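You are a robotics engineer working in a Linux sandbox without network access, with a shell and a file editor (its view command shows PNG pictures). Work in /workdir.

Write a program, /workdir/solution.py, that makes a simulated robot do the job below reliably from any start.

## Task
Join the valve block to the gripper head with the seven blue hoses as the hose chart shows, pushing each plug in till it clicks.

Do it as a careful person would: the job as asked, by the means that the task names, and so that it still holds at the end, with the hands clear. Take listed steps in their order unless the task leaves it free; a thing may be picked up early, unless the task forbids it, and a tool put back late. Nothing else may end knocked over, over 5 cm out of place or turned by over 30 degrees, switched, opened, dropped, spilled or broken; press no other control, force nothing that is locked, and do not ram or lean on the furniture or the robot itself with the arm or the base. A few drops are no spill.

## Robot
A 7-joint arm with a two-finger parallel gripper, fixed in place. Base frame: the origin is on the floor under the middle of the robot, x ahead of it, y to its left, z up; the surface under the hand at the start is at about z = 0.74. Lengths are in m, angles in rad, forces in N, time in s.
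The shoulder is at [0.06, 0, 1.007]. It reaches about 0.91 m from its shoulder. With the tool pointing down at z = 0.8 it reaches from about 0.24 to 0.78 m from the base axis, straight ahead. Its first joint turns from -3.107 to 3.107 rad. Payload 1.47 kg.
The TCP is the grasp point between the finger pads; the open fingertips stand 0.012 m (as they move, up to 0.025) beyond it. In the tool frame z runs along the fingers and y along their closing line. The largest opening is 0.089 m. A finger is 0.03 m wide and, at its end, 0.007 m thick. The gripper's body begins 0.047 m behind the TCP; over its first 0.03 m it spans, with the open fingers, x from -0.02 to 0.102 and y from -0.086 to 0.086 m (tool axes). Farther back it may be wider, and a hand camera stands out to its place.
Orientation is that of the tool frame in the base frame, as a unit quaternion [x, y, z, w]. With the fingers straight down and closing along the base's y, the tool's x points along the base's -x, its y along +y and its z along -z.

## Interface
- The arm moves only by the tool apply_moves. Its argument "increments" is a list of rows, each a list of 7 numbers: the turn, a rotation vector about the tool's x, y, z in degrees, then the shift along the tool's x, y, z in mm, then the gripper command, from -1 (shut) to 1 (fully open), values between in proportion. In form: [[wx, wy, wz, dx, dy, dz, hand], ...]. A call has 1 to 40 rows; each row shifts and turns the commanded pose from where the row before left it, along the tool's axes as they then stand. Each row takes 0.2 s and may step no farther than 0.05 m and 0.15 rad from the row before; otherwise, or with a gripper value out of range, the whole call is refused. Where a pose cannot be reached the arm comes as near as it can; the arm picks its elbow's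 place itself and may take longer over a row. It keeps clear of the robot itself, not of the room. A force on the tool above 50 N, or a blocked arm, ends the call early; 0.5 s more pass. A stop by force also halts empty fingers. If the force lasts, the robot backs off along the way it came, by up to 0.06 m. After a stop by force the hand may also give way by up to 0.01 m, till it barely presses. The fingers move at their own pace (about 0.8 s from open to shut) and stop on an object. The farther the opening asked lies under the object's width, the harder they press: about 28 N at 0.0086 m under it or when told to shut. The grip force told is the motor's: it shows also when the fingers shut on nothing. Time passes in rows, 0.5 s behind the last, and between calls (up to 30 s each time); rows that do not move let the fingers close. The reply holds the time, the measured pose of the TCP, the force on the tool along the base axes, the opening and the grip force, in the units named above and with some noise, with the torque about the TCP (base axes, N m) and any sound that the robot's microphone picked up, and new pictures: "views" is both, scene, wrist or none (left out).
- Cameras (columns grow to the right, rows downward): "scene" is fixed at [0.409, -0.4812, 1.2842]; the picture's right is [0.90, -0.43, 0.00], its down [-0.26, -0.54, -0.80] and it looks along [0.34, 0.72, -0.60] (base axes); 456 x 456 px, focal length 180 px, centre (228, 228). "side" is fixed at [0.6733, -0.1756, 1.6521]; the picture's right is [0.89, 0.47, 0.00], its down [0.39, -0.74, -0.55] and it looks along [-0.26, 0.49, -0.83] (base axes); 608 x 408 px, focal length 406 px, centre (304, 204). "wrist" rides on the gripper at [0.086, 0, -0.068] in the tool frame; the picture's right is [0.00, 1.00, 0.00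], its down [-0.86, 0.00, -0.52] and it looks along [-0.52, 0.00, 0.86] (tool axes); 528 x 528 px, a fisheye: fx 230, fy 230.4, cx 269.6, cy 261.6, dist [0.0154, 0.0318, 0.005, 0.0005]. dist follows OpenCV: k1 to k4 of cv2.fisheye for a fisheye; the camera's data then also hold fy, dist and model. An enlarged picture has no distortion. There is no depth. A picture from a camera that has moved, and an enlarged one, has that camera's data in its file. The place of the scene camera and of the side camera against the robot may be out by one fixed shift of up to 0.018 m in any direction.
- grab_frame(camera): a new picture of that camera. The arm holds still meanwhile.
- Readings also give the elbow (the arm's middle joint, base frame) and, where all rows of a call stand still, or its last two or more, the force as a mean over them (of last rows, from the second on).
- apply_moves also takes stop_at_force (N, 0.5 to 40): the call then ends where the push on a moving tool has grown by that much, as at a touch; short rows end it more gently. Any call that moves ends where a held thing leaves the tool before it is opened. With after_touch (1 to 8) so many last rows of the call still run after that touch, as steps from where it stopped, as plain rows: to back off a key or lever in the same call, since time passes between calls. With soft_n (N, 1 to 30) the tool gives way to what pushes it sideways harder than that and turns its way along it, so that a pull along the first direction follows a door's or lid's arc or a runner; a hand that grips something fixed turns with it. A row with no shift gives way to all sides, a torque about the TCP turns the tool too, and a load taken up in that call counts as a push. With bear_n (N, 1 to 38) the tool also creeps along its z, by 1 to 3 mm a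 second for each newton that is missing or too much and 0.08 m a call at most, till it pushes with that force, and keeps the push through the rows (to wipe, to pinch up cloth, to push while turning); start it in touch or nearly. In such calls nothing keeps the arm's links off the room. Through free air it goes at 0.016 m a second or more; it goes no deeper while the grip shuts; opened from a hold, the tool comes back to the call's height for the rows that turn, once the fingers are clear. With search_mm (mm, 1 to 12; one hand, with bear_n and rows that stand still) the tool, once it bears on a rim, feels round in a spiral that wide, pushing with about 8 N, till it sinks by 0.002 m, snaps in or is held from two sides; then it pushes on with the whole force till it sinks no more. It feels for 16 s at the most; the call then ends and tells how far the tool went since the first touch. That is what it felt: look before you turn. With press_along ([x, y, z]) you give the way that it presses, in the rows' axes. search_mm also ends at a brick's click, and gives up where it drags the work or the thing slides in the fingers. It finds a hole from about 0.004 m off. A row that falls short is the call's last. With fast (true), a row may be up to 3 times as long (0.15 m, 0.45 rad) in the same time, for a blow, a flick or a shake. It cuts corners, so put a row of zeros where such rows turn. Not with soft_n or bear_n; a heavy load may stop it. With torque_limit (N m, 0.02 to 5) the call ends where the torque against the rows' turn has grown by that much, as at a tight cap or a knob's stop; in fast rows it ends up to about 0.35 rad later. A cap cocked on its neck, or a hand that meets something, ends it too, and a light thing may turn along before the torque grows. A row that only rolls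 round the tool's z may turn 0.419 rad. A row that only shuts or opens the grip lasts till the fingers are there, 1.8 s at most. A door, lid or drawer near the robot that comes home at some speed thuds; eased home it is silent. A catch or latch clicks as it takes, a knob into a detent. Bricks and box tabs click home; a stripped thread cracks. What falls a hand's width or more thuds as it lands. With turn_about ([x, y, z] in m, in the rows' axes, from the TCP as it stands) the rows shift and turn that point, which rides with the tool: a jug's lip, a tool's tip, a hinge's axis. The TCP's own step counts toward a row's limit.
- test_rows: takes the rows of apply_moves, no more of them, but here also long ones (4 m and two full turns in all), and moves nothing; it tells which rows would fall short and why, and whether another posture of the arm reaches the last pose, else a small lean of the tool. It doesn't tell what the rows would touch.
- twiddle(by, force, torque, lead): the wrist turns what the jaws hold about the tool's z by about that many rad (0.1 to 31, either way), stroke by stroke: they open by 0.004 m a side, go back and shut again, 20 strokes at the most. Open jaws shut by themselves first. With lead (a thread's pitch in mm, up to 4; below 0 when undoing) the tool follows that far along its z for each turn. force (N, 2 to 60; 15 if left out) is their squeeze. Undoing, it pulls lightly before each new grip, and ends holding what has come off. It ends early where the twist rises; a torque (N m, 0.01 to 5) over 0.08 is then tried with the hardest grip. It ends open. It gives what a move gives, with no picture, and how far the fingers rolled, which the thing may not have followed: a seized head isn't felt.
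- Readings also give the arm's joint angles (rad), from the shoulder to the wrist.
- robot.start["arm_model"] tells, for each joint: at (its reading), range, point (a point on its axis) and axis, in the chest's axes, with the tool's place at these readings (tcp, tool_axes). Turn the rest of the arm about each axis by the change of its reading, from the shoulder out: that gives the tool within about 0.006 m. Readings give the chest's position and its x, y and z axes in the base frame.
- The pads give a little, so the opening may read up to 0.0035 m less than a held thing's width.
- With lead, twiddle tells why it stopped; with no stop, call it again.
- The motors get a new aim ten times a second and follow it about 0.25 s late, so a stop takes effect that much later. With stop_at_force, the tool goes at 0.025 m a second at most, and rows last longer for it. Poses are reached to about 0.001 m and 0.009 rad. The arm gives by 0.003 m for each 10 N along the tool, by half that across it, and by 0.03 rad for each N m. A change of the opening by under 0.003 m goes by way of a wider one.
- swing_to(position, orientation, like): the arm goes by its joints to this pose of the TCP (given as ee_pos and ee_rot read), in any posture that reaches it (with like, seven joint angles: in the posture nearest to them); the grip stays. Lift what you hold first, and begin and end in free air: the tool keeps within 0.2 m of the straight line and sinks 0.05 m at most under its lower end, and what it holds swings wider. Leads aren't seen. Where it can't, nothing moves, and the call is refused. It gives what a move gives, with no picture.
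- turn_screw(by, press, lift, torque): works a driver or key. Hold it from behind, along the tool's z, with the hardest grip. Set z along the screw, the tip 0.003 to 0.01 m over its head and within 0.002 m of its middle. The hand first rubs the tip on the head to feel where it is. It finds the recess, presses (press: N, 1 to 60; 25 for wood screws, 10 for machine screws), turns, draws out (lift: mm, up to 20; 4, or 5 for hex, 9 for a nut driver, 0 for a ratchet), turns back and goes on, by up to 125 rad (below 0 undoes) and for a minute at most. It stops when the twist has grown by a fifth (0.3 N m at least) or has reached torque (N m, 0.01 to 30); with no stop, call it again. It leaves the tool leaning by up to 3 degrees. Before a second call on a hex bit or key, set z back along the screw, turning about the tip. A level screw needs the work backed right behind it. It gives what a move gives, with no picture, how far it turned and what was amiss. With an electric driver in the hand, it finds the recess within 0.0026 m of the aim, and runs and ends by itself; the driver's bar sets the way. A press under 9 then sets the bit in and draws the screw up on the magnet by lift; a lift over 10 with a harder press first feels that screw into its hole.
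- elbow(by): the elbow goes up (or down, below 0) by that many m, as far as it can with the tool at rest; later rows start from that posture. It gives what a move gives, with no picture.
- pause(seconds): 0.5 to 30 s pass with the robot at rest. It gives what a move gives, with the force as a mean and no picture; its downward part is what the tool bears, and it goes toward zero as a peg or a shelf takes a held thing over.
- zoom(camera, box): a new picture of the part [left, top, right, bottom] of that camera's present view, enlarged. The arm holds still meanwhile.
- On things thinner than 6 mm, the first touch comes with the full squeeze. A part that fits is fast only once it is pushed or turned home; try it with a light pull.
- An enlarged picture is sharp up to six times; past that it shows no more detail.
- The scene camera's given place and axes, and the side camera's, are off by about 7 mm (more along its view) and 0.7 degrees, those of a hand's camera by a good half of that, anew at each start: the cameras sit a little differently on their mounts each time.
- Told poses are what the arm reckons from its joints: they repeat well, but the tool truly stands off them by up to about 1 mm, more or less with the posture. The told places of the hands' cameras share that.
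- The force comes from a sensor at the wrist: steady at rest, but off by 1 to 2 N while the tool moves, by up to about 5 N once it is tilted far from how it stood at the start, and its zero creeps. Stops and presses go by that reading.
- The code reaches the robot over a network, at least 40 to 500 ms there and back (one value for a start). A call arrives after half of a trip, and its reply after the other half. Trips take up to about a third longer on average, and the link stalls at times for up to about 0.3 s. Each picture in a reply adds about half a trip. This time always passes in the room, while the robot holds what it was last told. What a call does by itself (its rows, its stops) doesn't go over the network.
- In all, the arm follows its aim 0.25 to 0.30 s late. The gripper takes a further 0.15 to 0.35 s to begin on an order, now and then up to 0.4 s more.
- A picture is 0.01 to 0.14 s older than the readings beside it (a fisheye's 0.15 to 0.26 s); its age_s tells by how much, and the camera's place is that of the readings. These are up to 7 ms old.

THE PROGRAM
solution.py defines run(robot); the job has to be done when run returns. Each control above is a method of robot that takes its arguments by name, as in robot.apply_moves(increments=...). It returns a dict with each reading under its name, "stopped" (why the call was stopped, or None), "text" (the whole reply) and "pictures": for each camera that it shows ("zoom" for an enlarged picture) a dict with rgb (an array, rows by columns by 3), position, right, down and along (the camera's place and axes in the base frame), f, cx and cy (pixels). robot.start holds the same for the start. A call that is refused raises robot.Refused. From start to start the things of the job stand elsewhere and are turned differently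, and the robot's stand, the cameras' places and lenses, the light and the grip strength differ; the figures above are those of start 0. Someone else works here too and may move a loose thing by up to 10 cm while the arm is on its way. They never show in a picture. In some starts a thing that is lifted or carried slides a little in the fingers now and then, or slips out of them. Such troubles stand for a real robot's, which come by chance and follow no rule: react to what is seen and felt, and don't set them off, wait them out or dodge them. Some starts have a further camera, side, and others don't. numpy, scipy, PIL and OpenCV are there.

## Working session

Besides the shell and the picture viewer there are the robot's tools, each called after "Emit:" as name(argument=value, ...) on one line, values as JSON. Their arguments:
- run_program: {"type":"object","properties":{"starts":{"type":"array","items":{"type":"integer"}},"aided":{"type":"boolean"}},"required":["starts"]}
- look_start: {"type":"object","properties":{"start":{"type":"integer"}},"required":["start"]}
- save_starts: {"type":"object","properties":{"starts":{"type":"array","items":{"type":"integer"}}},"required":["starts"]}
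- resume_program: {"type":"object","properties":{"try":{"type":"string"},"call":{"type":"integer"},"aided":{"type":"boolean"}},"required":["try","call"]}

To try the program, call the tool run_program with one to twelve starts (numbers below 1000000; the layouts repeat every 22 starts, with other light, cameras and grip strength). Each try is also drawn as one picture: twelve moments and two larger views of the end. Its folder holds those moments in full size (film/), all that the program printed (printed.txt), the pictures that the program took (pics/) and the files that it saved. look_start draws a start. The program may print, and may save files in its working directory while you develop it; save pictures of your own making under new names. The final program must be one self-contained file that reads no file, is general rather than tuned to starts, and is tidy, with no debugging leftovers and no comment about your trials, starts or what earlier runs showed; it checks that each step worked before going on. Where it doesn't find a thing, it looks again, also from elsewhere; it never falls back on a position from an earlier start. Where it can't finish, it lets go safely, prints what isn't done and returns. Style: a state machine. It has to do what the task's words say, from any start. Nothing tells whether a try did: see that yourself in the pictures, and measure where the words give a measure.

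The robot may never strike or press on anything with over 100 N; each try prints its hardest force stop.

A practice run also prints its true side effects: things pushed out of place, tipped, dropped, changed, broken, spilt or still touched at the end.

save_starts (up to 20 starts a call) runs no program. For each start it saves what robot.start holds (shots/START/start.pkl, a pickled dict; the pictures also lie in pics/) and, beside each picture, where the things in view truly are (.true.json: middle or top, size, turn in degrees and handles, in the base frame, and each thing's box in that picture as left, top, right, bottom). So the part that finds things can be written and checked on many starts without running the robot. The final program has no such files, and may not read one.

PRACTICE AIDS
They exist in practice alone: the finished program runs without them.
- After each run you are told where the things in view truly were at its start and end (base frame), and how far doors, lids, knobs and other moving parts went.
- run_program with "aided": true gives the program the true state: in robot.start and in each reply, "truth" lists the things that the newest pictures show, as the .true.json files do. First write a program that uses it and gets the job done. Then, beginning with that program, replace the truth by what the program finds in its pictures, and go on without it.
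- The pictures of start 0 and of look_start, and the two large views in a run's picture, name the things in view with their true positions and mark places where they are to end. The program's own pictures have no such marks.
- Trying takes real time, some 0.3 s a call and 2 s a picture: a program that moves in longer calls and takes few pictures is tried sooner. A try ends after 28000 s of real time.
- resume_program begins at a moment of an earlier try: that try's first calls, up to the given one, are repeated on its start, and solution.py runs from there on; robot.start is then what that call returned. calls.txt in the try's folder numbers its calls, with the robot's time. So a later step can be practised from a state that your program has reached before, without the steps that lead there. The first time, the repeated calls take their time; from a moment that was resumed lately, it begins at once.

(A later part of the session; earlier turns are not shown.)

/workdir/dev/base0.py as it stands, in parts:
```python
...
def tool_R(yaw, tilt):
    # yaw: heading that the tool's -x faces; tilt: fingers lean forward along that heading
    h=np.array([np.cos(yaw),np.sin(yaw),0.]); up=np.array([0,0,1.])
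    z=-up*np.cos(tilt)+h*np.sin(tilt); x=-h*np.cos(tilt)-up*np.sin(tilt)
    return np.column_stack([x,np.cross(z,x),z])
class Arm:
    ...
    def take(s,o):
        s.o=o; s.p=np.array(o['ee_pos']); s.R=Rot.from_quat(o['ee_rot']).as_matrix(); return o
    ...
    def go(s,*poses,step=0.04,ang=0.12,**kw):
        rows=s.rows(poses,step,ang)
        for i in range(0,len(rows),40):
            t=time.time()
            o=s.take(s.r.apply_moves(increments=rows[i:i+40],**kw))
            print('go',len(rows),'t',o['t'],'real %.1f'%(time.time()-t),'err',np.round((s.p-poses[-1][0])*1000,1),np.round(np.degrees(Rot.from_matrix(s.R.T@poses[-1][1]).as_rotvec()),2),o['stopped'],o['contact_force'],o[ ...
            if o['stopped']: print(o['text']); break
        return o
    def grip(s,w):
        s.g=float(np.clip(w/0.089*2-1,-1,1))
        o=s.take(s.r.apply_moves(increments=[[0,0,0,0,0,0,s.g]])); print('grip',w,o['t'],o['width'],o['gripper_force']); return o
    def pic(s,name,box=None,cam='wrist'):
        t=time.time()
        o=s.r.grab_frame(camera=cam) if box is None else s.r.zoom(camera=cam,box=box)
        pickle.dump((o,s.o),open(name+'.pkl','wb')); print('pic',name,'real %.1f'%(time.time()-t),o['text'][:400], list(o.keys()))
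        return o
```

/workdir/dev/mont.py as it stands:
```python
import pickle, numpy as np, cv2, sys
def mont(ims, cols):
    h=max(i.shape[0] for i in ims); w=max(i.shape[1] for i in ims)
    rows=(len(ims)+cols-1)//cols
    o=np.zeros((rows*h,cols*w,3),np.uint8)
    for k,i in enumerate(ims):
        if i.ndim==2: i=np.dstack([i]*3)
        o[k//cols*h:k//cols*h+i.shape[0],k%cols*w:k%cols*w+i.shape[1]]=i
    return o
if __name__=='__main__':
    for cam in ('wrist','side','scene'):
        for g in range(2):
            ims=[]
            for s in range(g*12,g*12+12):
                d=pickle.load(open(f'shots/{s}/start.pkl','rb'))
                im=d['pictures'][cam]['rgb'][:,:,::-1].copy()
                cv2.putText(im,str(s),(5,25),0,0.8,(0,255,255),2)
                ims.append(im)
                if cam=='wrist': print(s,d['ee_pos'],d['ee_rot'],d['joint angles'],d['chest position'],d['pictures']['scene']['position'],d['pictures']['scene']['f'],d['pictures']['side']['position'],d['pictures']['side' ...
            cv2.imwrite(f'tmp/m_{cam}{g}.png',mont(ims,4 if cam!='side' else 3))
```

```bash
cd /workdir; ls runs/003_start0 runs/003_start0/*/; cut -c1-600 runs/003_start0/printed.txt
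```

```text
runs/003_start0:
a.pkl
az.pkl
b.pkl
bz.pkl
bz2.pkl
c.pkl
calls.txt
cz.pkl
d.pkl
e.pkl
ez.pkl
ez2.pkl
film
film.png
pics
printed.txt
s.pkl
s2.pkl
solution.py

runs/003_start0/film/:
00_0s.png
01_0s.png
02_6s.png
03_6s.png
04_6s.png
05_6s.png
06_12s.png
07_12s.png
08_12s.png
09_12s.png
10_15s.png
11_15s.png

runs/003_start0/pics/:
000_scene.json
000_scene.png
000_side.json
000_side.png
000_wrist.json
000_wrist.png
002_wrist.json
002_wrist.png
003_zoom.json
003_zoom.png
006_wrist.json
006_wrist.png
007_zoom.json
007_zoom.png
008_zoom.json
008_zoom.png
010_wrist.json
010_wrist.png
011_zoom.json
011_zoom.png
014_wrist.json
014_wrist.png
016_wrist.json
016_wrist.png
017_zoom.json
017_zoom.png
018_zoom.json
018_zoom.png
019_zoom.json
019_zoom.png
020_zoom.json
020_zoom.png
go 7 t 3.5 real 1.5 err [-0.2  0.5 -0.6] [ 0.19 -0.09  0.22] None [0.2, -0.5, 0.1] 0.0889 [2.73, -0.656, -1.412, 1.511, -0.569, 1.871, -2.662]
t: 3.5
ee_pos: [0.378, 0.3187, 1.0994]
ee_rot: [-0.383, 0.92, -0.032, -0.082]
contact_force: [0.2, -0.5, 0.1]
moment: [0.08, 0.02, -0.02]
width: 0.0889
gripper_force: 0.0
joint angles: [2.73, -0.656, -1.412, 1.511, -0.569, 1.871, -2.662]
elbow: [0.2381, -0.0211, 1.2442]
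joints allow a turn about the tool's z of: [6.109, -0.698]
chest position: [-0.0001, 0.0, 1.007]
chest axes: [[1.0, 0.0, 0.0], [0.0, 1.0, -0.0001], [0.0, 0.0001, 1.0]]
pic a real 1.1 taken ['stopped', 'text', 'taken', 'truth', 'pictures']
pic az real 1.0 1.36 times; it has an f, cx and cy of its own ['stopped', 'text', '1.36 times; it has an f, cx and cy of its own', 'truth', 'pictures']
go 7 t 6.2 real 0.8 err [ 0.8 -0.6  0.3] [-0.33 -0.27 -0.17] None [0.1, 0.4, 0.2] 0.0889 [2.843, -0.543, -1.702, 2.307, -1.381, 0.642, -1.813]
pic b real 1.2 taken ['stopped', 'text', 'taken', 'truth', 'pictures']
pic bz real 0.9 1.59 times; it has an f, cx and cy of its own ['stopped', 'text', '1.59 times; it has an f, cx and cy of its own', 'truth', 'pictures']
pic bz2 real 0.8 5.84 times; it has an f, cx and cy of its own ['stopped', 'text', '5.84 times; it has an f, cx and cy of its own', 'truth', 'pictures']
go 8 t 9.4 real 1.1 err [ 0.5  0.2 -0.6] [0.35 0.39 0.01] None [0.1, 0.0, 0.1] 0.0889 [2.128, -0.805, -1.684, 2.318, -1.311, 0.52, -2.609]
pic c real 1.0 taken ['stopped', 'text', 'taken', 'truth', 'pictures']
pic cz real 0.9 1.59 times; it has an f, cx and cy of its own ['stopped', 'text', '1.59 times; it has an f, cx and cy of its own', 'truth', 'pictures']
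grip 0.03 11.6 0.0296 0.1
pic d real 1.0 taken ['stopped', 'text', 'taken', 'truth', 'pictures']
grip 0.014 13.2 0.0137 0.0
pic e real 0.9 taken ['stopped', 'text', 'taken', 'truth', 'pictures']
pic ez real 0.8 0.54 times; it has an f, cx and cy of its own ['stopped', 'text', '0.54 times; it has an f, cx and cy of its own', 'truth', 'pictures']
pic ez2 real 0.8 1.48 times; it has an f, cx and cy of its own ['stopped', 'text', '1.48 times; it has an f, cx and cy of its own', 'truth', 'pictures']
pic s real 0.6 2.04 times; it has an f, cx and cy of its own ['stopped', 'text', '2.04 times; it has an f, cx and cy of its own', 'truth', 'pictures']
pic s2 real 0.5 3.80 times; it has an f, cx and cy of its own ['stopped', 'text', '3.80 times; it has an f, cx and cy of its own', 'truth', 'pictures']
{'stopped': None, 'text': 'would fall short: row 1 (row 1: joint 1 at its end (1 is at the shoulder); short by 0.217 m and 0.0 rad; no clear posture reaches the last pose from here)', 'would fall short': 'row 1 (row 1: joint 1 at its end (1 is at the shoulder); short by 0.217 m and 0.0 rad; no clear posture reaches the last pose from here)', 'truth': [{'name': 'blue air hose', 'centre': [0.395, 0.197, 0.743], 'corners': [[0.215, 0.374, 0.747], [0.215, 0.374, 0.747], [0.574, 0.018, 0.747], [0.574, 0.018, 0.747]], 'top_z': 0.747}, {'name': 'hose plug', 'centre': [0.2, 0.389, 0.747], 'size': [0.0
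```

View /workdir/runs/003_start0/film.png

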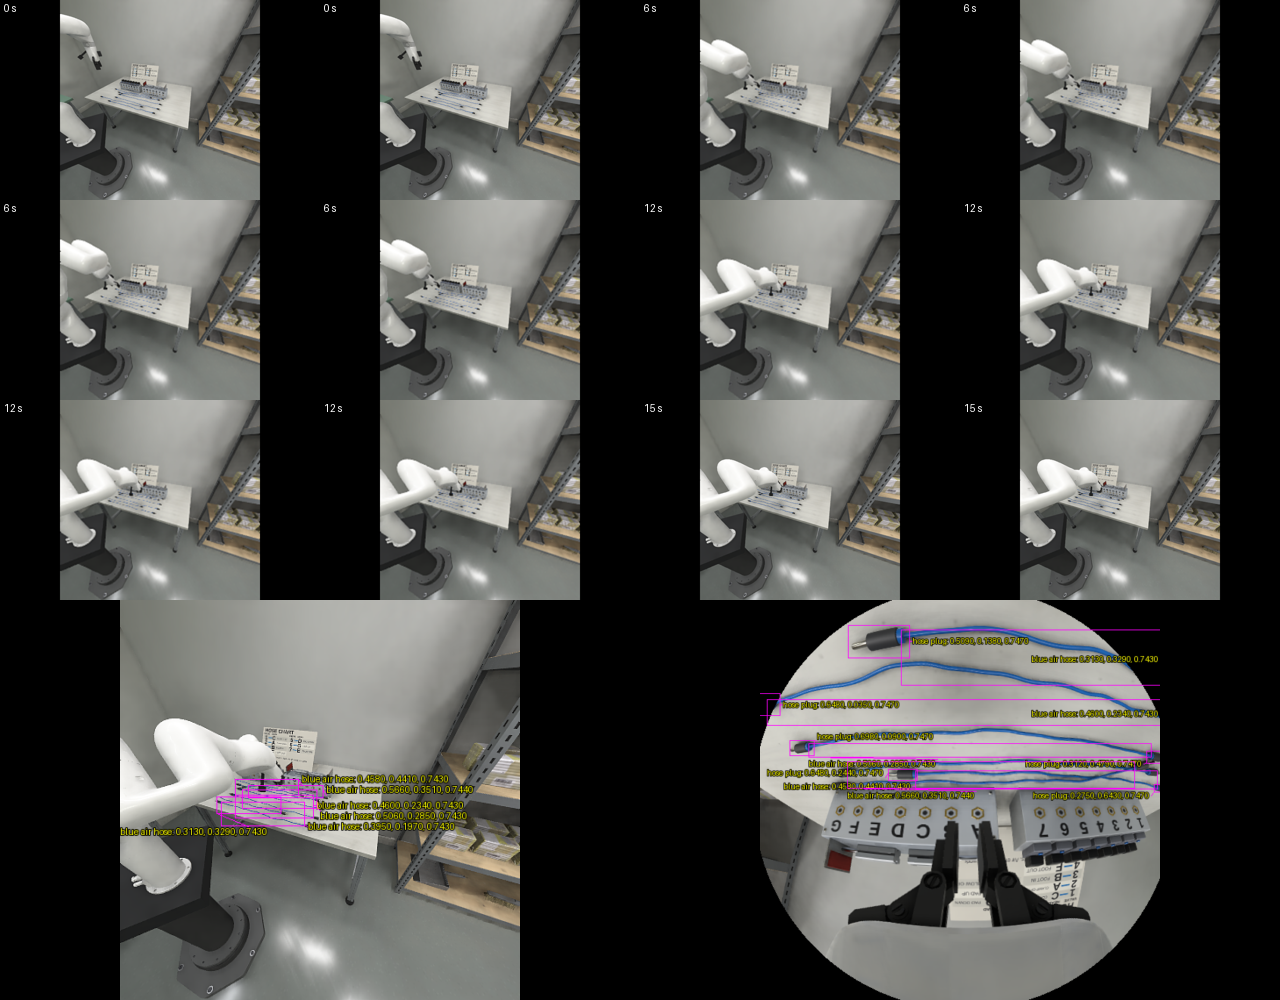

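```bash
cd /workdir; cat > dev/m.py <<'E'
import sys,cv2
sys.path.insert(0,'/workdir/dev')
from mont import mont
out,cols,*fs=sys.argv[1:]
ims=[]
for f in fs:
    im=cv2.imread(f); cv2.putText(im,f.split('/')[-1][:-4],(3,14),0,0.5,(0,255,255),1); ims.append(im)
cv2.imwrite(out,mont(ims,int(cols)))
print([i.shape for i in ims][:12])
E
cd runs/003_start0/pics; python3 /workdir/dev/m.py /workdir/tmp/a.png 3 002_wrist.png 003_zoom.png 006_wrist.png 007_zoom.png 008_zoom.png 011_zoom.png 017_zoom.png 019_zoom.png 020_zoom.png; cat 003_zoom.json 002_wrist.json 018_zoom.json; python3 -c "
import cv2; print(cv2.imread('018_zoom.png').shape)"; cat ../calls.txt
```

```text
[(528, 528, 3), (528, 528, 3), (528, 528, 3), (528, 528, 3), (528, 528, 3), (528, 528, 3), (528, 528, 3), (408, 608, 3), (456, 456, 3)]
{"position": [0.3267, 0.2664, 1.1809], "right": [-0.7075, 0.7067, 0.0022], "down": [0.6601, 0.6598, 0.3591], "along": [0.2523, 0.2555, -0.9333], "f": 312.2, "cx": 277.9, "cy": 418.3, "age_s": 0.17}{"position": [0.3268, 0.2666, 1.181], "right": [-0.7082, 0.706, 0.0033], "down": [0.6598, 0.6602, 0.3589], "along": [0.2513, 0.2563, -0.9333], "f": 230.0, "cx": 269.6, "cy": 261.6, "fy": 230.4, "dist": [0.0154, 0.0318, 0.005, 0.0005], "model": "fisheye", "age_s": 0.166}{"position": [0.4436, 0.171, 0.8935], "right": [-0.7063, 0.7079, 0.0021], "down": [0.3384, 0.335, 0.8794], "along": [0.6217, 0.6218, -0.4761], "f": 339.7, "cx": 308.4, "cy": 285.4, "age_s": 0.175}(528, 528, 3)
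1 3.5 s apply_moves
2 3.7 s grab_frame
3 4.0 s zoom
4 6.2 s apply_moves
5 6.4 s grab_frame
6 6.7 s zoom
7 6.9 s zoom
8 9.4 s apply_moves
9 9.5 s grab_frame
10 9.8 s zoom
11 11.6 s apply_moves
12 11.8 s grab_frame
13 13.2 s apply_moves
14 13.4 s grab_frame
15 13.7 s zoom
16 13.9 s zoom
17 14.2 s zoom
18 14.5 s zoom
19 14.8 s test_rows
```

View /workdir/tmp/a.png

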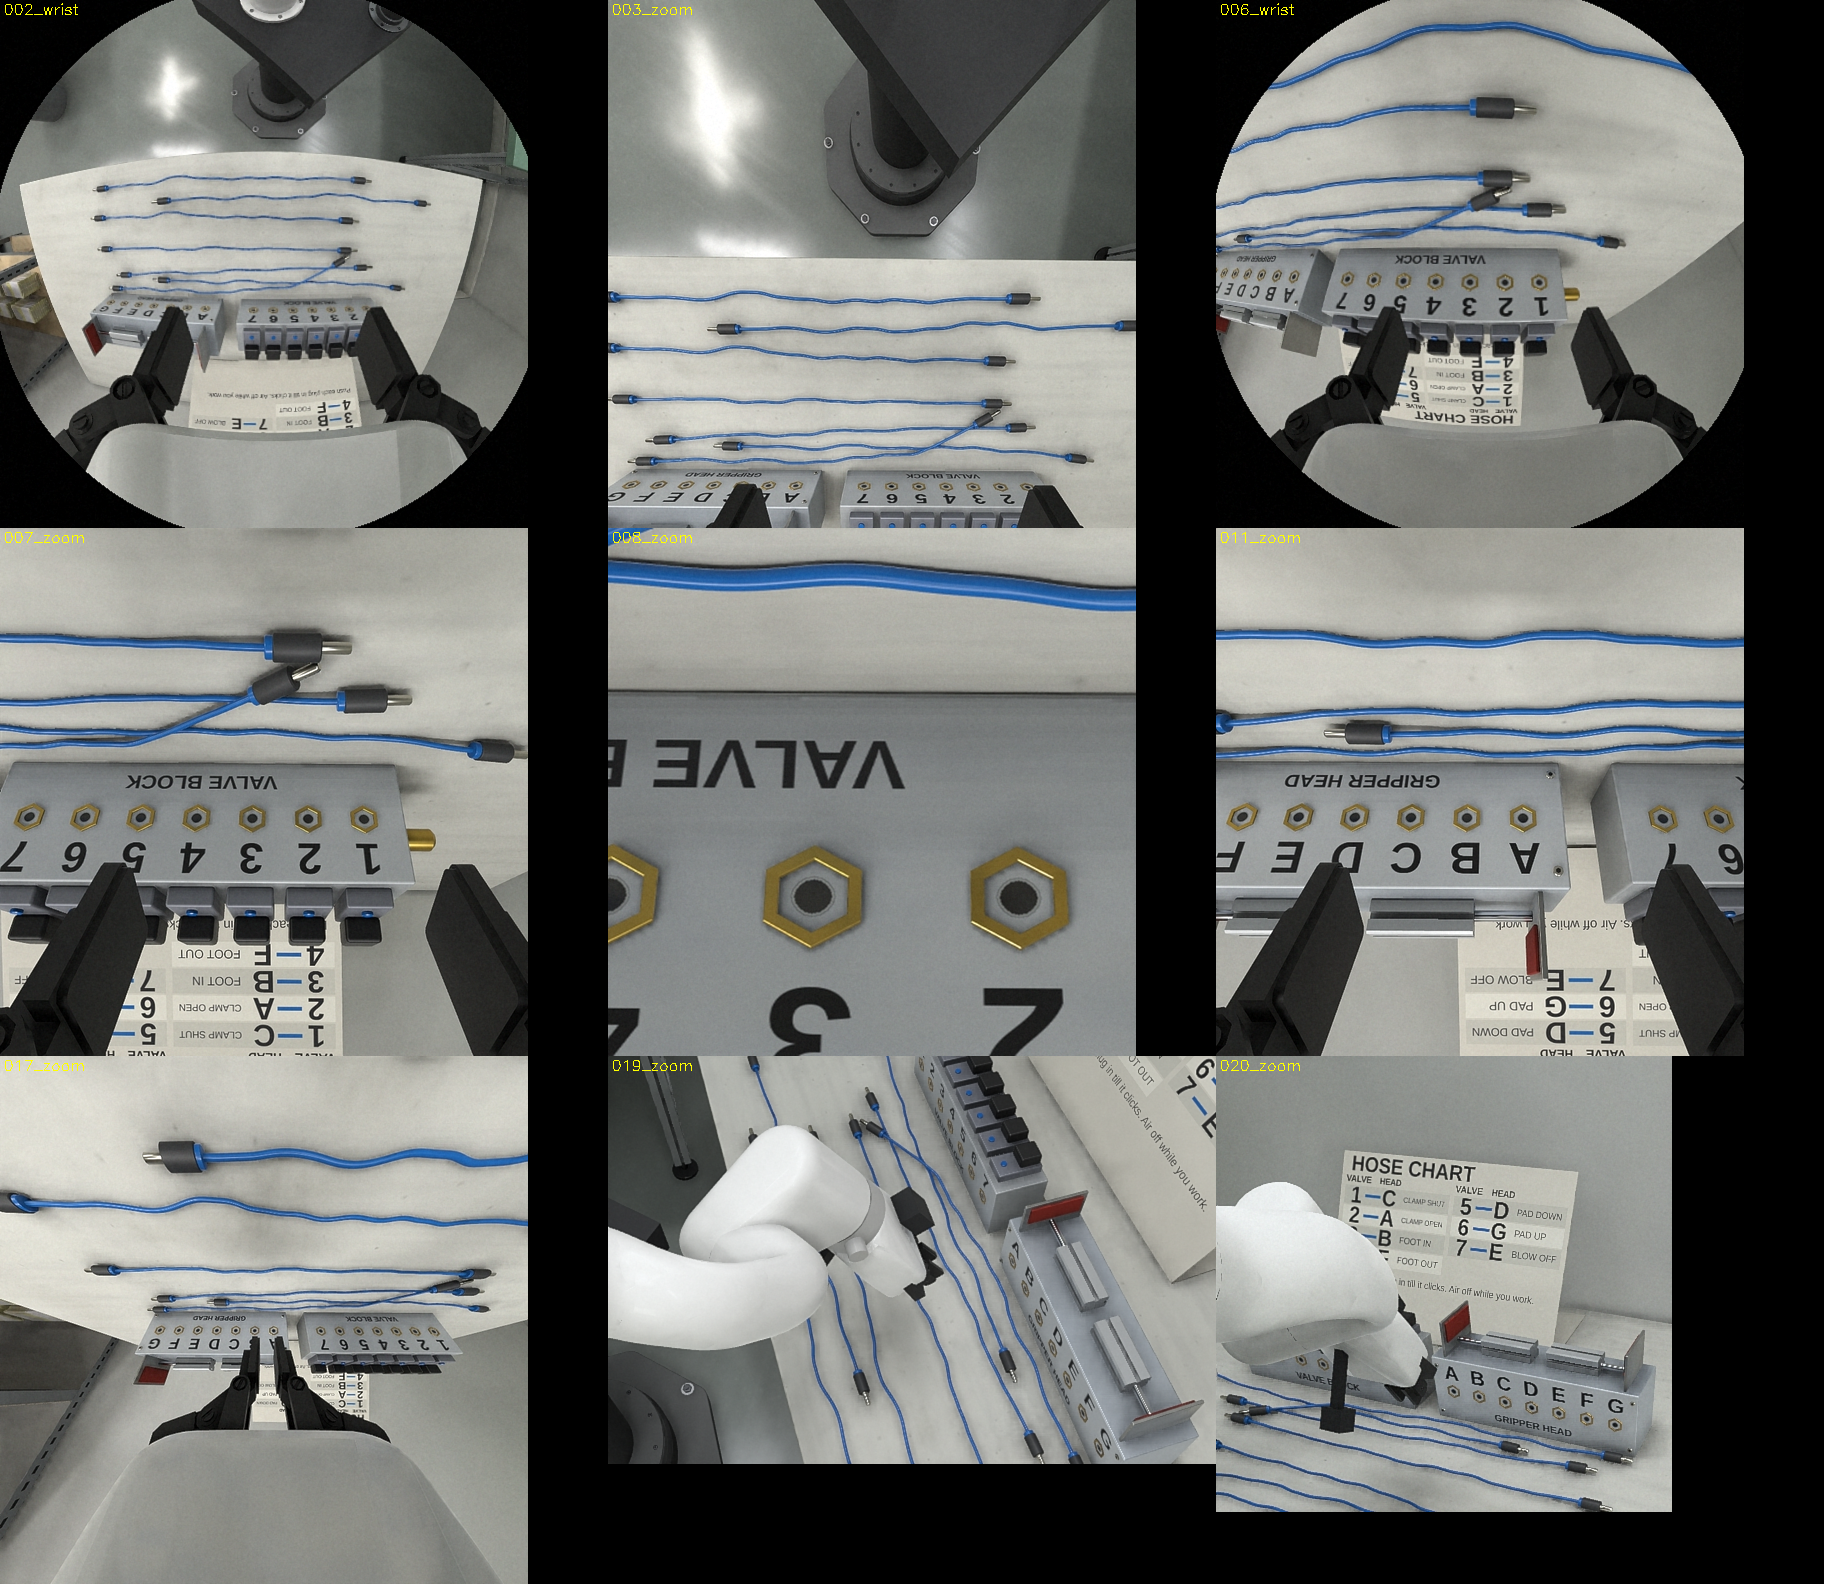

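```bash
cd /workdir; cat > dev/cam0.py <<'E'
import numpy as np, cv2, pickle
def load(f):
    o,r=pickle.load(open(f,'rb')); return list(o['pictures'].values())[0],r
def axes(p):
    A=np.array([p['right'],p['down'],p['along']]).T
    u,_,v=np.linalg.svd(A); return u@v
def proj(p,X):
    c=(np.asarray(X,float)-p['position'])@axes(p)
    if p.get('model')=='fisheye':
        r=np.hypot(c[...,0],c[...,1]); th=np.arctan2(r,c[...,2]); k=p['dist']
        td=th*(1+k[0]*th**2+k[1]*th**4+k[2]*th**6+k[3]*th**8); s=td/np.maximum(r,1e-9)
        return np.stack([p['cx']+p['f']*c[...,0]*s,p['cy']+p['fy']*c[...,1]*s],-1)
    z=np.maximum(c[...,2],1e-6)
    return np.stack([p['cx']+p['f']*c[...,0]/z,p['cy']+p['f']*c[...,1]/z],-1)
def ray(p,uv):
    uv=np.asarray(uv,float)
    d=np.stack([(uv[...,0]-p['cx'])/p['f'],(uv[...,1]-p['cy'])/p['f'],np.ones(uv.shape[:-1])],-1)
    return d@axes(p).T
def plane(p,uv,P,n):
    d=ray(p,uv); n=np.array(n,float); return p['position']+d*(((np.array(P)-p['position'])@n)/(d@n))[...,None]
E
python3 - <<'E'
import sys; sys.path.insert(0,'dev')
from cam0 import *
np.set_printoptions(precision=4,suppress=True)
for nm,edge,pts in (('bz',[(10,762-528),(398,764-528)],[(29,817-528),(85,817-528),(141,818-528),(196,818-528),(252,818-528),(308,818-528),(364,819-528),(414,882-528),(380,942-528)]),('cz',[(0,763-528),(1557-1216,764-528)],[(26,289),(82,289),(138,289),(194,289),(250,290),(307,290),(354,360),(329,452)])):
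    p,r=load(f'runs/003_start0/{nm}.pkl')
    e=plane(p,edge,[0,0,0.74],[0,0,1]); u=e[1]-e[0]; u/=np.linalg.norm(u); n=np.cross(u,[0,0,1])
    X=plane(p,pts,e[0],n); print(e,u,n); c=np.array([.06,0,0]); print(np.c_[(X-c)@u,(X-c)@n,X[:,2]])
import json
for s in range(40):
    t=json.load(open(f'shots/{s}/pics/000_wrist.true.json'))['things']
    pl=[x for x in t if x['name']=='hose plug']
    y=np.array([x['yaw'] for x in pl]); yy=np.median((y+90)%180-90); h=np.array([np.cos(np.radians(yy)),np.sin(np.radians(yy)),0]); l=np.array([-h[1],h[0],0])
    P=np.array([x['centre'] for x in pl])-[.06,0,0]
    d=pickle.load(open(f'shots/{s}/start.pkl','rb')); e=np.array(d['ee_pos'])-[.06,0,0]
    print(s,yy,'ee %.2f %.2f'%(e@h,e@l),' '.join('(%.2f %.2f %d %d %d)'%(p@h,p@l,round(p[2]*1000)-740,(x['yaw']-yy+90)%360-90,x['tilt']) for p,x in zip(P,pl) if x['tilt']!=90 or abs((x['yaw']-yy+90)%180-90)>25), 'h %.2f..%.2f l %.2f..%.2f'%((P@h).min(),(P@h).max(),(P@l).min(),(P@l).max()))
E
```

```text
[[0.552  0.4034 0.74  ]
 [0.3379 0.6227 0.74  ]] [-0.6984  0.7157  0.    ] [ 0.7157  0.6984 -0.    ]
[[-0.0245  0.6338  0.7872]
 [ 0.016   0.6338  0.787 ]
 [ 0.0567  0.6338  0.7876]
 [ 0.0966  0.6338  0.7874]
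 [ 0.1373  0.6338  0.7872]
 [ 0.1782  0.6338  0.787 ]
 [ 0.219   0.6338  0.7877]
 [ 0.2474  0.6338  0.8335]
 [ 0.2195  0.6338  0.8706]]
[[0.7712 0.1886 0.74  ]
 [0.5827 0.3811 0.74  ]] [-0.6995  0.7146  0.    ] [ 0.7146  0.6995 -0.    ]
[[-0.3273  0.6402  0.7862]
 [-0.2867  0.6402  0.7862]
 [-0.246   0.6402  0.7861]
 [-0.2051  0.6402  0.786 ]
 [-0.1641  0.6402  0.7868]
 [-0.1222  0.6402  0.7867]
 [-0.0929  0.6402  0.8374]
 [-0.1134  0.6402  0.8917]]
0 45.0 ee 0.43 0.17  h 0.37..0.61 l -0.39..0.33
1 -42.0 ee 0.39 -0.32  h 0.32..0.56 l -0.36..0.42
2 -43.0 ee 0.48 -0.15  h 0.31..0.46 l -0.35..0.33
3 0.0 ee 0.38 0.06  h 0.24..0.50 l -0.40..0.34
4 -44.0 ee 0.37 -0.27 (0.56 -0.29 7 252 87) (0.44 -0.32 7 151 90) h 0.37..0.58 l -0.50..0.20
5 -2.0 ee 0.35 0.30  h 0.27..0.57 l -0.28..0.47
6 50.0 ee 0.39 -0.13  h 0.31..0.57 l -0.58..0.22
7 0.0 ee 0.31 -0.28  h 0.24..0.52 l -0.54..0.23
8 47.0 ee 0.36 0.10  h 0.30..0.54 l -0.28..0.47
9 46.0 ee 0.30 0.25  h 0.30..0.55 l -0.29..0.46
10 10.5 ee 0.19 0.42  h 0.26..0.46 l -0.17..0.54
11 0.5 ee 0.31 -0.27  h 0.34..0.57 l -0.47..0.29
12 43.5 ee 0.41 -0.08  h 0.32..0.57 l -0.29..0.43
13 43.0 ee 0.40 -0.10 (0.36 -0.17 7 169 89) h 0.30..0.54 l -0.33..0.37
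14 0.5 ee 0.37 -0.16  h 0.35..0.48 l -0.39..0.33
15 49.5 ee 0.38 0.28 (0.38 0.16 7 1 89) h 0.33..0.50 l -0.39..0.40
16 44.0 ee 0.38 0.32  h 0.32..0.56 l -0.45..0.27
17 43.0 ee 0.42 0.02  h 0.35..0.60 l -0.42..0.32
18 -1.5 ee 0.34 -0.25  h 0.24..0.39 l -0.37..0.41
19 44.0 ee 0.42 -0.11 (0.31 0.02 10 79 83) (0.24 0.07 -121 160 8) h 0.24..0.51 l -0.36..0.39
20 -38.0 ee 0.30 0.27 (0.27 0.00 6 108 84) h 0.27..0.48 l -0.37..0.43
21 -46.0 ee 0.23 0.34 (0.45 0.11 7 193 89) h 0.21..0.45 l -0.03..0.70
22 45.0 ee 0.49 0.02  h 0.37..0.61 l -0.39..0.33
23 -42.0 ee 0.42 -0.04  h 0.32..0.56 l -0.36..0.42
24 -43.0 ee 0.27 0.24  h 0.31..0.46 l -0.35..0.33
25 0.0 ee 0.34 -0.17  h 0.24..0.50 l -0.40..0.34
26 -44.0 ee 0.32 -0.18 (0.56 -0.29 7 252 87) (0.44 -0.32 7 151 90) h 0.37..0.58 l -0.50..0.20
27 -2.0 ee 0.37 -0.23  h 0.27..0.57 l -0.28..0.47
28 50.0 ee 0.48 -0.09  h 0.31..0.57 l -0.58..0.22
29 0.0 ee 0.30 0.14  h 0.24..0.52 l -0.54..0.23
30 47.0 ee 0.31 -0.13  h 0.30..0.54 l -0.28..0.47
31 46.0 ee 0.26 0.40  h 0.30..0.55 l -0.29..0.46
32 10.5 ee 0.37 0.18  h 0.26..0.46 l -0.17..0.54
33 0.5 ee 0.26 -0.27  h 0.34..0.57 l -0.47..0.29
34 43.5 ee 0.47 -0.06  h 0.32..0.57 l -0.29..0.43
35 43.0 ee 0.47 0.00 (0.36 -0.17 7 169 89) h 0.30..0.54 l -0.33..0.37
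36 0.5 ee 0.30 0.27  h 0.35..0.48 l -0.39..0.33
37 49.5 ee 0.43 0.20 (0.38 0.16 7 1 89) h 0.33..0.50 l -0.39..0.40
38 44.0 ee 0.35 -0.09  h 0.32..0.56 l -0.45..0.27
39 42.5 ee 0.23 -0.31  h 0.35..0.60 l -0.41..0.32
```

```bash
cd /workdir; python3 - <<'E'
s=open('dev/base0.py').read()
s=s.replace("x=-h*np.cos(tilt)-up*np.sin(tilt)","x=h*np.cos(tilt)+up*np.sin(tilt)").replace("tool's -x faces","tool's +x faces")
s=s.replace("print('pic',name,'real %.1f'%(time.time()-t),o['text'][:400], list(o.keys()))","pass")
s+='''
    def swing(s,P,R):
        b=np.arctan2(P[1],P[0]-.06)
        o=s.take(s.r.swing_to(position=[float(v) for v in P],orientation=[float(v) for v in Rot.from_matrix(R).as_quat()],like=[float(b),0,0,1.7,0,1.45,0]))
        print('swing',o['t'],o['joint angles'],np.round((s.p-P)*1000,1)); return o
    def zoomat(s,name,cam,X,half):
        p=s.r.start['pictures'][cam]; uv=proj(p,X); d=(X-p['position'])@p['along']; h=half*p['f']/d
        H,W=p['rgb'].shape[:2]
        return s.pic(name,[int(max(0,uv[0]-h*W/H)),int(max(0,uv[1]-h)),int(min(W,uv[0]+h*W/H)),int(min(H,uv[1]+h))],cam)
'''
s+=open('dev/cam0.py').read()
open('dev/base0.py','w').write(s)
E
cat dev/base0.py > solution.py; cat >> solution.py <<'E'
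def run(robot):
    a=Arm(robot)
    # start 18: side camera low
    cp=robot.start['pictures']['side']['position']
    z=np.array([0,0,1.]); P=np.array([0.28,-0.30,1.0])
    v=P-cp; yv=np.arctan2(v[1],v[0])
    a.swing(P,tool_R(yv-np.pi/2,0))
    for k,(dy,w) in enumerate(((-90,0.089),(-90,0.014),(0,0.014),(0,0.03),(0,0.089),(-180,0.0))):
        a.go((P,tool_R(yv-np.pi/2,0)),(P,tool_R(yv+np.radians(dy),0))); a.grip(w)
        a.zoomat(f'g{k}','side',P+0.03*z,0.075)
    a.go((P,tool_R(yv-np.pi/2,0)))
    P=P-0.12*z
    for k,dy in enumerate((0,-90,-180)):
        a.go((P,tool_R(yv+np.radians(dy),0)))
        a.zoomat(f'h{k}','side',P+0.1*z,0.15)
    # touch table
    a.go((P,tool_R(yv-np.pi/2,0)))
    for w in (0.0,0.014,0.03):
      for th in (0,20):
        a.grip(w)
        Q=np.array([0.42,-0.43,0.78])
        a.go((Q+0.05*z,tool_R(-0.8,np.radians(th))),(Q,tool_R(-0.8,np.radians(th))))
        a.go((Q-0.03*z,tool_R(-0.8,np.radians(th))),step=0.001,stop_at_force=3)
        a.take(robot.pause(seconds=0.5)); print('TOUCH',w,th,a.p,a.o['contact_force'])
        a.go((Q,tool_R(-0.8,np.radians(th))))
E
```

```text
(no output)
```

Emit:
run_program(starts=[18])

```text
start 18: the program ran to its end; ended at 113 s after 57 calls; force stops 0; side effects: none; picture: runs/004_start18/film.png
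truly, at the start (base frame, m): blue air hose middle [0.32, -0.108, 0.743]; hose plug middle [0.314, 0.164, 0.747], turned 6.0 degrees; hose plug middle [0.31, -0.381, 0.747], turned 177.0 degrees; blue air hose middle [0.418, 0.129, 0.743]; hose plug middle [0.435, 0.402, 0.747], turned -3.0 degrees; hose plug middle [0.401, -0.144, 0.747], turned 177.0 degrees; blue air hose middle [0.382, -0.06, 0.744]; hose plug middle [0.383, 0.212, 0.747], turned 0.0 degrees; hose plug middle [0.37, -0.332, 0.747], turned 179.0 degrees; blue air hose middle [0.35, 0.025, 0.743]; hose plug middle [0.311, 0.293, 0.747], turned 16.0 degrees; hose plug middle [0.407, -0.239, 0.747], turned -168.0 degrees; blue air hose middle [0.452, -0.077, 0.743]; hose plug middle [0.46, 0.196, 0.747], turned -2.0 degrees; hose plug middle [0.445, -0.351, 0.747], turned 178.0 degrees; blue air hose middle [0.555, 0.088, 0.743]
truly, at the end (base frame, m): blue air hose middle [0.32, -0.108, 0.743]; hose plug middle [0.314, 0.164, 0.747], turned 6.0 degrees; hose plug middle [0.31, -0.381, 0.747], turned 177.0 degrees; blue air hose middle [0.418, 0.129, 0.743]; hose plug middle [0.435, 0.402, 0.747], turned -3.0 degrees; hose plug middle [0.401, -0.144, 0.747], turned 177.0 degrees; blue air hose middle [0.382, -0.06, 0.744]; hose plug middle [0.383, 0.212, 0.747], turned 0.0 degrees; hose plug middle [0.37, -0.332, 0.747], turned 179.0 degrees; blue air hose middle [0.35, 0.025, 0.743]; hose plug middle [0.311, 0.293, 0.747], turned 16.0 degrees; hose plug middle [0.407, -0.239, 0.747], turned -168.0 degrees; blue air hose middle [0.452, -0.077, 0.743]; hose plug middle [0.46, 0.196, 0.747], turned -2.0 degrees; hose plug middle [0.445, -0.351, 0.747], turned 178.0 degrees; blue air hose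 middle [0.555, 0.088, 0.743]
 0.0, 2.196, 0.147, 0.159, -0.204]
grip 0.03 95.8 0.03 0.0
go 5 t 97.6 real 0.6 err [ 0.  -0.4  0.8] [-0.06  0.15  0.04] None [-0.5, 0.1, -0.1] 0.03 [-0.796, 0.553, -0.087, 1.852, 0.068, 0.744, -0.12]
go 31 t 101.8 real 1.5 err [-0.5 -0.4 14.8] [-0.06  0.15  0.04] stopped in row 17: the force on the tool changed by as much as was asked; the commanded pose now lies on the row's line, as far along as the tool got [-0.2, 0.0, 0.1] 0.03 [-0.798, 0.585, -0.086, 1.854, 0.073, 0.71, -0.124]
t: 101.8
ee_pos: [0.4195, -0.4304, 0.7648]
ee_rot: [0.921, -0.389, -0.001, -0.001]
contact_force: [-0.2, 0.0, 0.1]
moment: [-0.01, -0.02, 0.0]
width: 0.03
gripper_force: 0.0
joint angles: [-0.798, 0.585, -0.086, 1.854, 0.073, 0.71, -0.124]
elbow: [0.1999, -0.15, 1.2222]
joints allow a turn about the tool's z of: [3.665, -3.491]
chest position: [0.0, 0.0001, 1.0069]
chest axes: [[1.0, 0.0, 0.0], [0.0, 1.0, 0.0], [0.0, 0.0, 1.0]]
stopped in row 17: the force on the tool changed by as much as was asked; the commanded pose now lies on the row's line, as far along as the tool got
TOUCH 0.03 0 [ 0.4196 -0.4305  0.7648] [0.0, 0.1, -0.3]
go 1 t 104.0 real 0.6 err [0.6 0.7 0. ] [ 0.06 -0.15  0.04] None [0.3, 0.2, 0.1] 0.03 [-0.791, 0.55, -0.089, 1.862, 0.068, 0.73, -0.119]
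grip 0.03 105.0 0.03 0.1
go 5 t 106.7 real 0.7 err [ 0.2 -0.1  0. ] [-0.1   0.29  0.08] None [0.6, 1.0, -0.3] 0.03 [-0.845, 0.443, -0.016, 2.19, 0.176, 0.168, -0.227]
go 31 t 110.4 real 1.3 err [ 0.1 -0.4 18.3] [ 0.03  0.23 -0.05] stopped in row 15: the force on the tool changed by as much as was asked; the commanded pose now lies on the row's line, as far along as the tool got [0.4, 0.6, 0.4] 0.03 [-0.852, 0.475, -0.009, 2.189, 0.182, 0.134, -0.234]
t: 110.4
ee_pos: [0.4201, -0.4304, 0.7683]
ee_rot: [0.907, -0.384, 0.158, 0.067]
contact_force: [0.4, 0.6, 0.4]
moment: [-0.07, 0.08, -0.04]
width: 0.03
gripper_force: 0.1
joint angles: [-0.852, 0.475, -0.009, 2.189, 0.182, 0.134, -0.234]
elbow: [0.1791, -0.1358, 1.2439]
joints allow a turn about the tool's z of: [4.014, -3.84]
chest position: [0.0, 0.0001, 1.0069]
chest axes: [[1.0, 0.0, 0.0], [0.0, 1.0, 0.0], [0.0, 0.0, 1.0]]
stopped in row 15: the force on the tool changed by as much as was asked; the commanded pose now lies on the row's line, as far along as the tool got
TOUCH 0.03 20 [ 0.42   -0.4303  0.7683] [0.5, 0.8, 0.0]
go 1 t 112.5 real 0.4 err [-0.2 -0.1 -0.3] [-0.01  0.13 -0.06] None [0.4, 0.9, -0.1] 0.03 [-0.843, 0.443, -0.019, 2.196, 0.176, 0.159, -0.227]
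```

```bash
cd /workdir/runs/004_start18; grep -E "TOUCH|swing" printed.txt; cd pics;  python3 /workdir/dev/m.py /workdir/tmp/a.png 3 *zoom.png
```

```text
swing 3.6 [-0.892, -0.351, -0.042, 2.295, -0.012, 1.197, -0.002] [-0.1  0.3  0.5]
TOUCH 0.0 0 [ 0.4207 -0.4303  0.764 ] [-0.1, 0.1, -0.1]
TOUCH 0.0 20 [ 0.4204 -0.4294  0.7679] [0.4, 0.7, 0.0]
TOUCH 0.014 0 [ 0.4205 -0.4307  0.7652] [-0.1, 0.0, -0.1]
TOUCH 0.014 20 [ 0.4202 -0.4305  0.7688] [0.6, 1.0, 0.2]
TOUCH 0.03 0 [ 0.4196 -0.4305  0.7648] [0.0, 0.1, -0.3]
TOUCH 0.03 20 [ 0.42   -0.4303  0.7683] [0.5, 0.8, 0.0]
[(408, 608, 3), (408, 608, 3), (408, 608, 3), (408, 608, 3), (408, 608, 3), (408, 608, 3), (408, 608, 3), (408, 608, 3), (408, 608, 3)]
```

View /workdir/tmp/a.png

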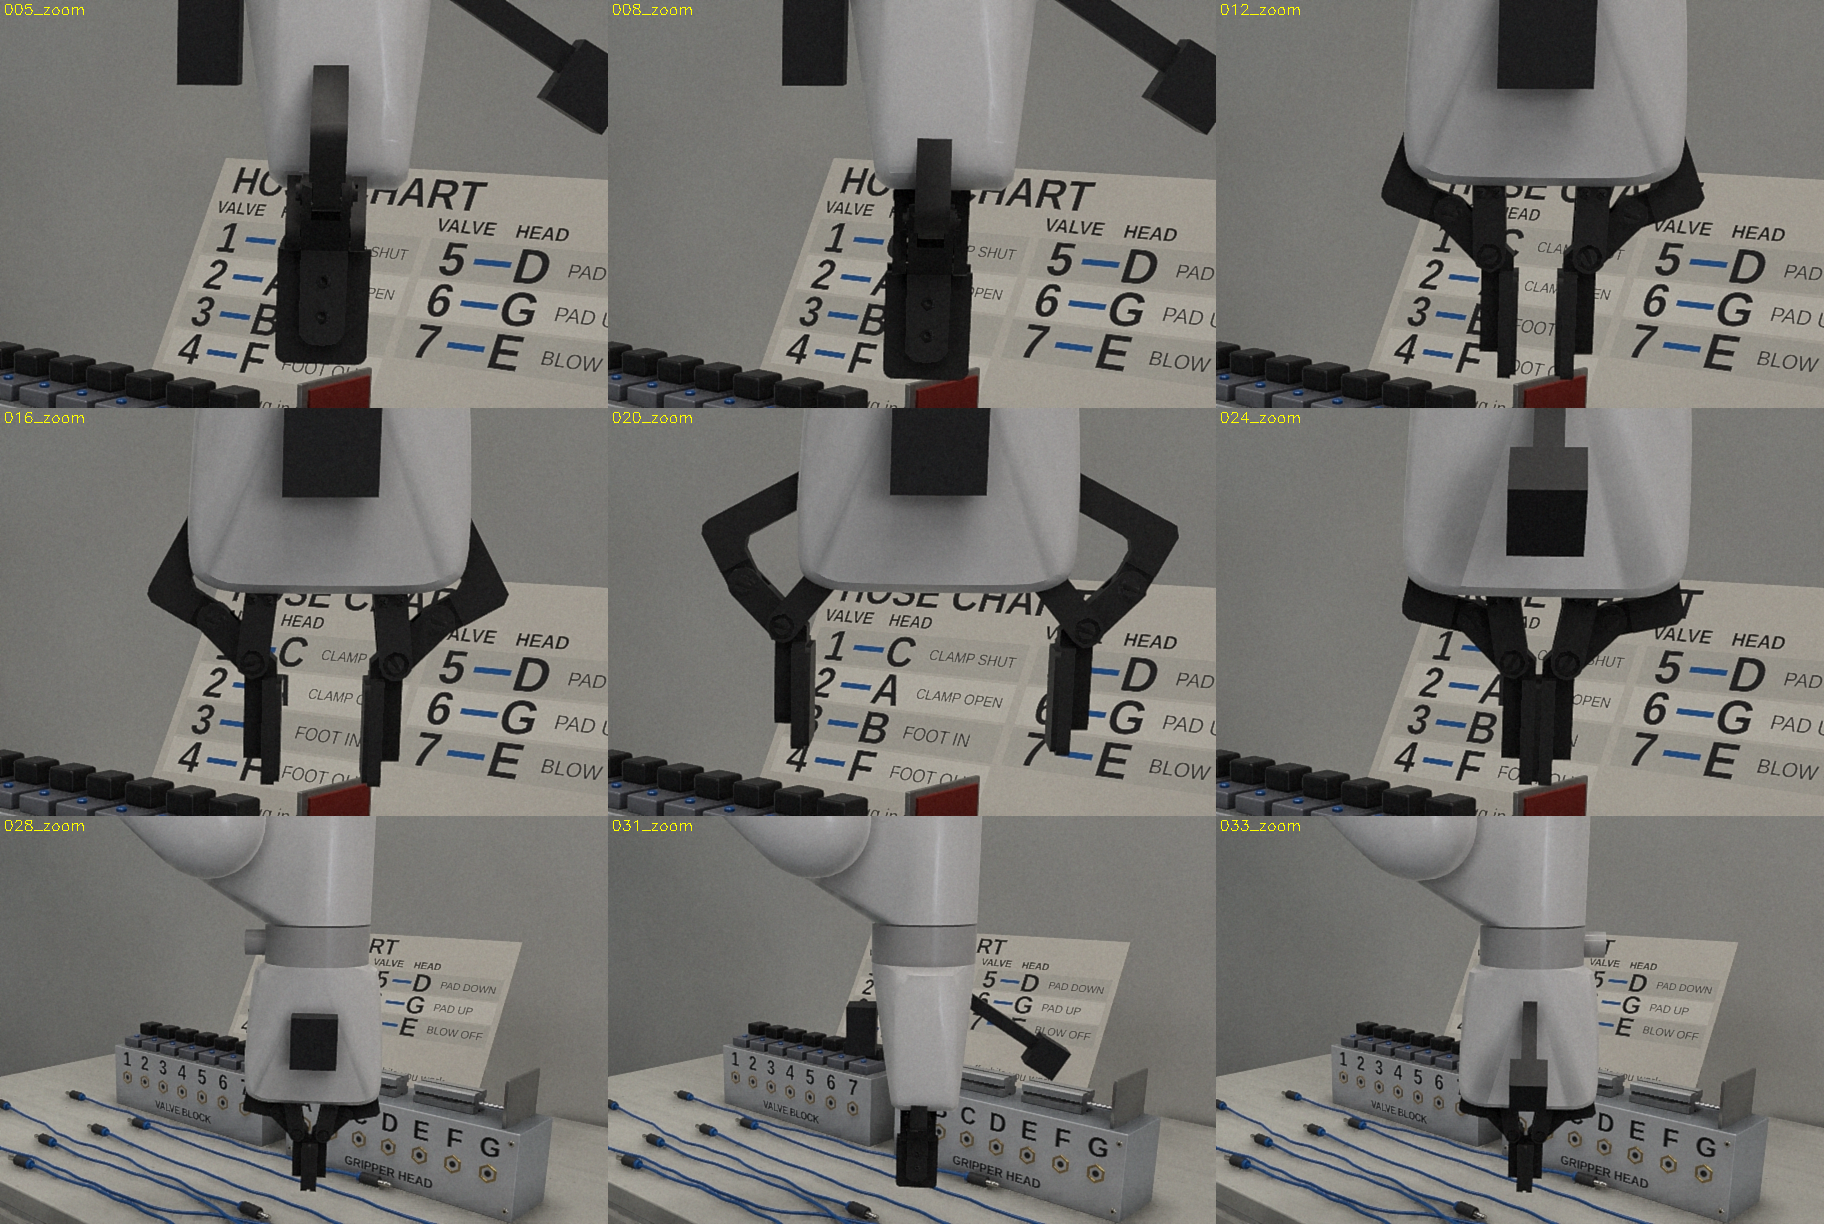

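```bash
cd /workdir
cat dev/base0.py > solution.py; cat >> solution.py <<'E'
def ortho(p,o,a,b,na,nb):
    X=o+np.arange(na)[None,:,None]*a+np.arange(nb)[:,None,None]*b
    uv=proj(p,X).astype(np.float32)
    return cv2.remap(p['rgb'],uv[...,0],uv[...,1],cv2.INTER_LINEAR),X
def bluepts(p):
    im,X=ortho(p,np.array([-0.3,-0.9,0.743]),np.array([0.002,0,0]),np.array([0,0.002,0]),600,900)
    f=im.astype(np.float32)+8; b=np.log(f[...,2]/f[...,0]).astype(np.float32)
    t=cv2.morphologyEx(b,cv2.MORPH_TOPHAT,np.ones((9,9),np.uint8))
    g=cv2.blur(f[...,1],(15,15))
    m=(t>0.3)&(g>90)&(np.hypot(X[...,0]-.06,X[...,1])<0.85)
    return X[m],t*m
def cam_pose(C,R): return C-R@np.array([0.086,0,-0.068]),R
def run(robot):
    a=Arm(robot); z=np.array([0,0,1.]); c=np.array([.06,0,0])
    P,_=bluepts(robot.start['pictures']['wrist']); m=np.median(P,0)-c
    b=np.arctan2(m[1],m[0]); h=np.array([np.cos(b),np.sin(b),0])
    a.swing(*cam_pose(c+0.40*h+1.2*z,tool_R(b,np.radians(20))))
    p=a.pic('s0')['pictures']['wrist']
    P,t=bluepts(p); t=cv2.GaussianBlur(t,(0,0),2); gx=cv2.Sobel(t,-1,1,0); gy=cv2.Sobel(t,-1,0,1)
    y=0.5*np.arctan2(2*(gx*gy).sum(),(gx*gx-gy*gy).sum())
    m=np.median(P,0)-c
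    if np.cos(y)*m[0]+np.sin(y)*m[1]<0: y+=np.pi
    h=np.array([np.cos(y),np.sin(y),0]); l=np.cross(z,h); print('heading',np.degrees(y),m@h,m@l)
    M=c+(m@h)*h+(m@l)*l
    a.go(cam_pose(M+1.2*z,tool_R(y,np.radians(15))))
    p=a.pic('s1')['pictures']['wrist']
    def zm(name,p,pts):
        uv=proj(p,pts); a.pic(name,[int(v) for v in np.clip(np.r_[uv.min(0),uv.max(0)],0,528)])
    for k,u in enumerate((-0.33,0,0.33)):
        zm(f't{k}',p,[M+0.74*z+(u+du)*l+(0.03+dh)*h for du,dh in ((-.19,0),(.19,0),(0,-.19),(0,.19))])
    for k,u in enumerate((-0.15,0.15)):
        a.go(cam_pose(M+u*l+0.02*h+0.98*z,tool_R(y,np.radians(45))))
        p=a.pic(f'p{k}')['pictures']['wrist']
        a.pic(f'pz{k}',[120,60,420,260])
    a.go(cam_pose(M+0.1*h+1.12*z,tool_R(y,np.radians(60))))
    a.pic('c'); a.pic('cz',[170,40,370,220])
E
```

```text
(no output)
```

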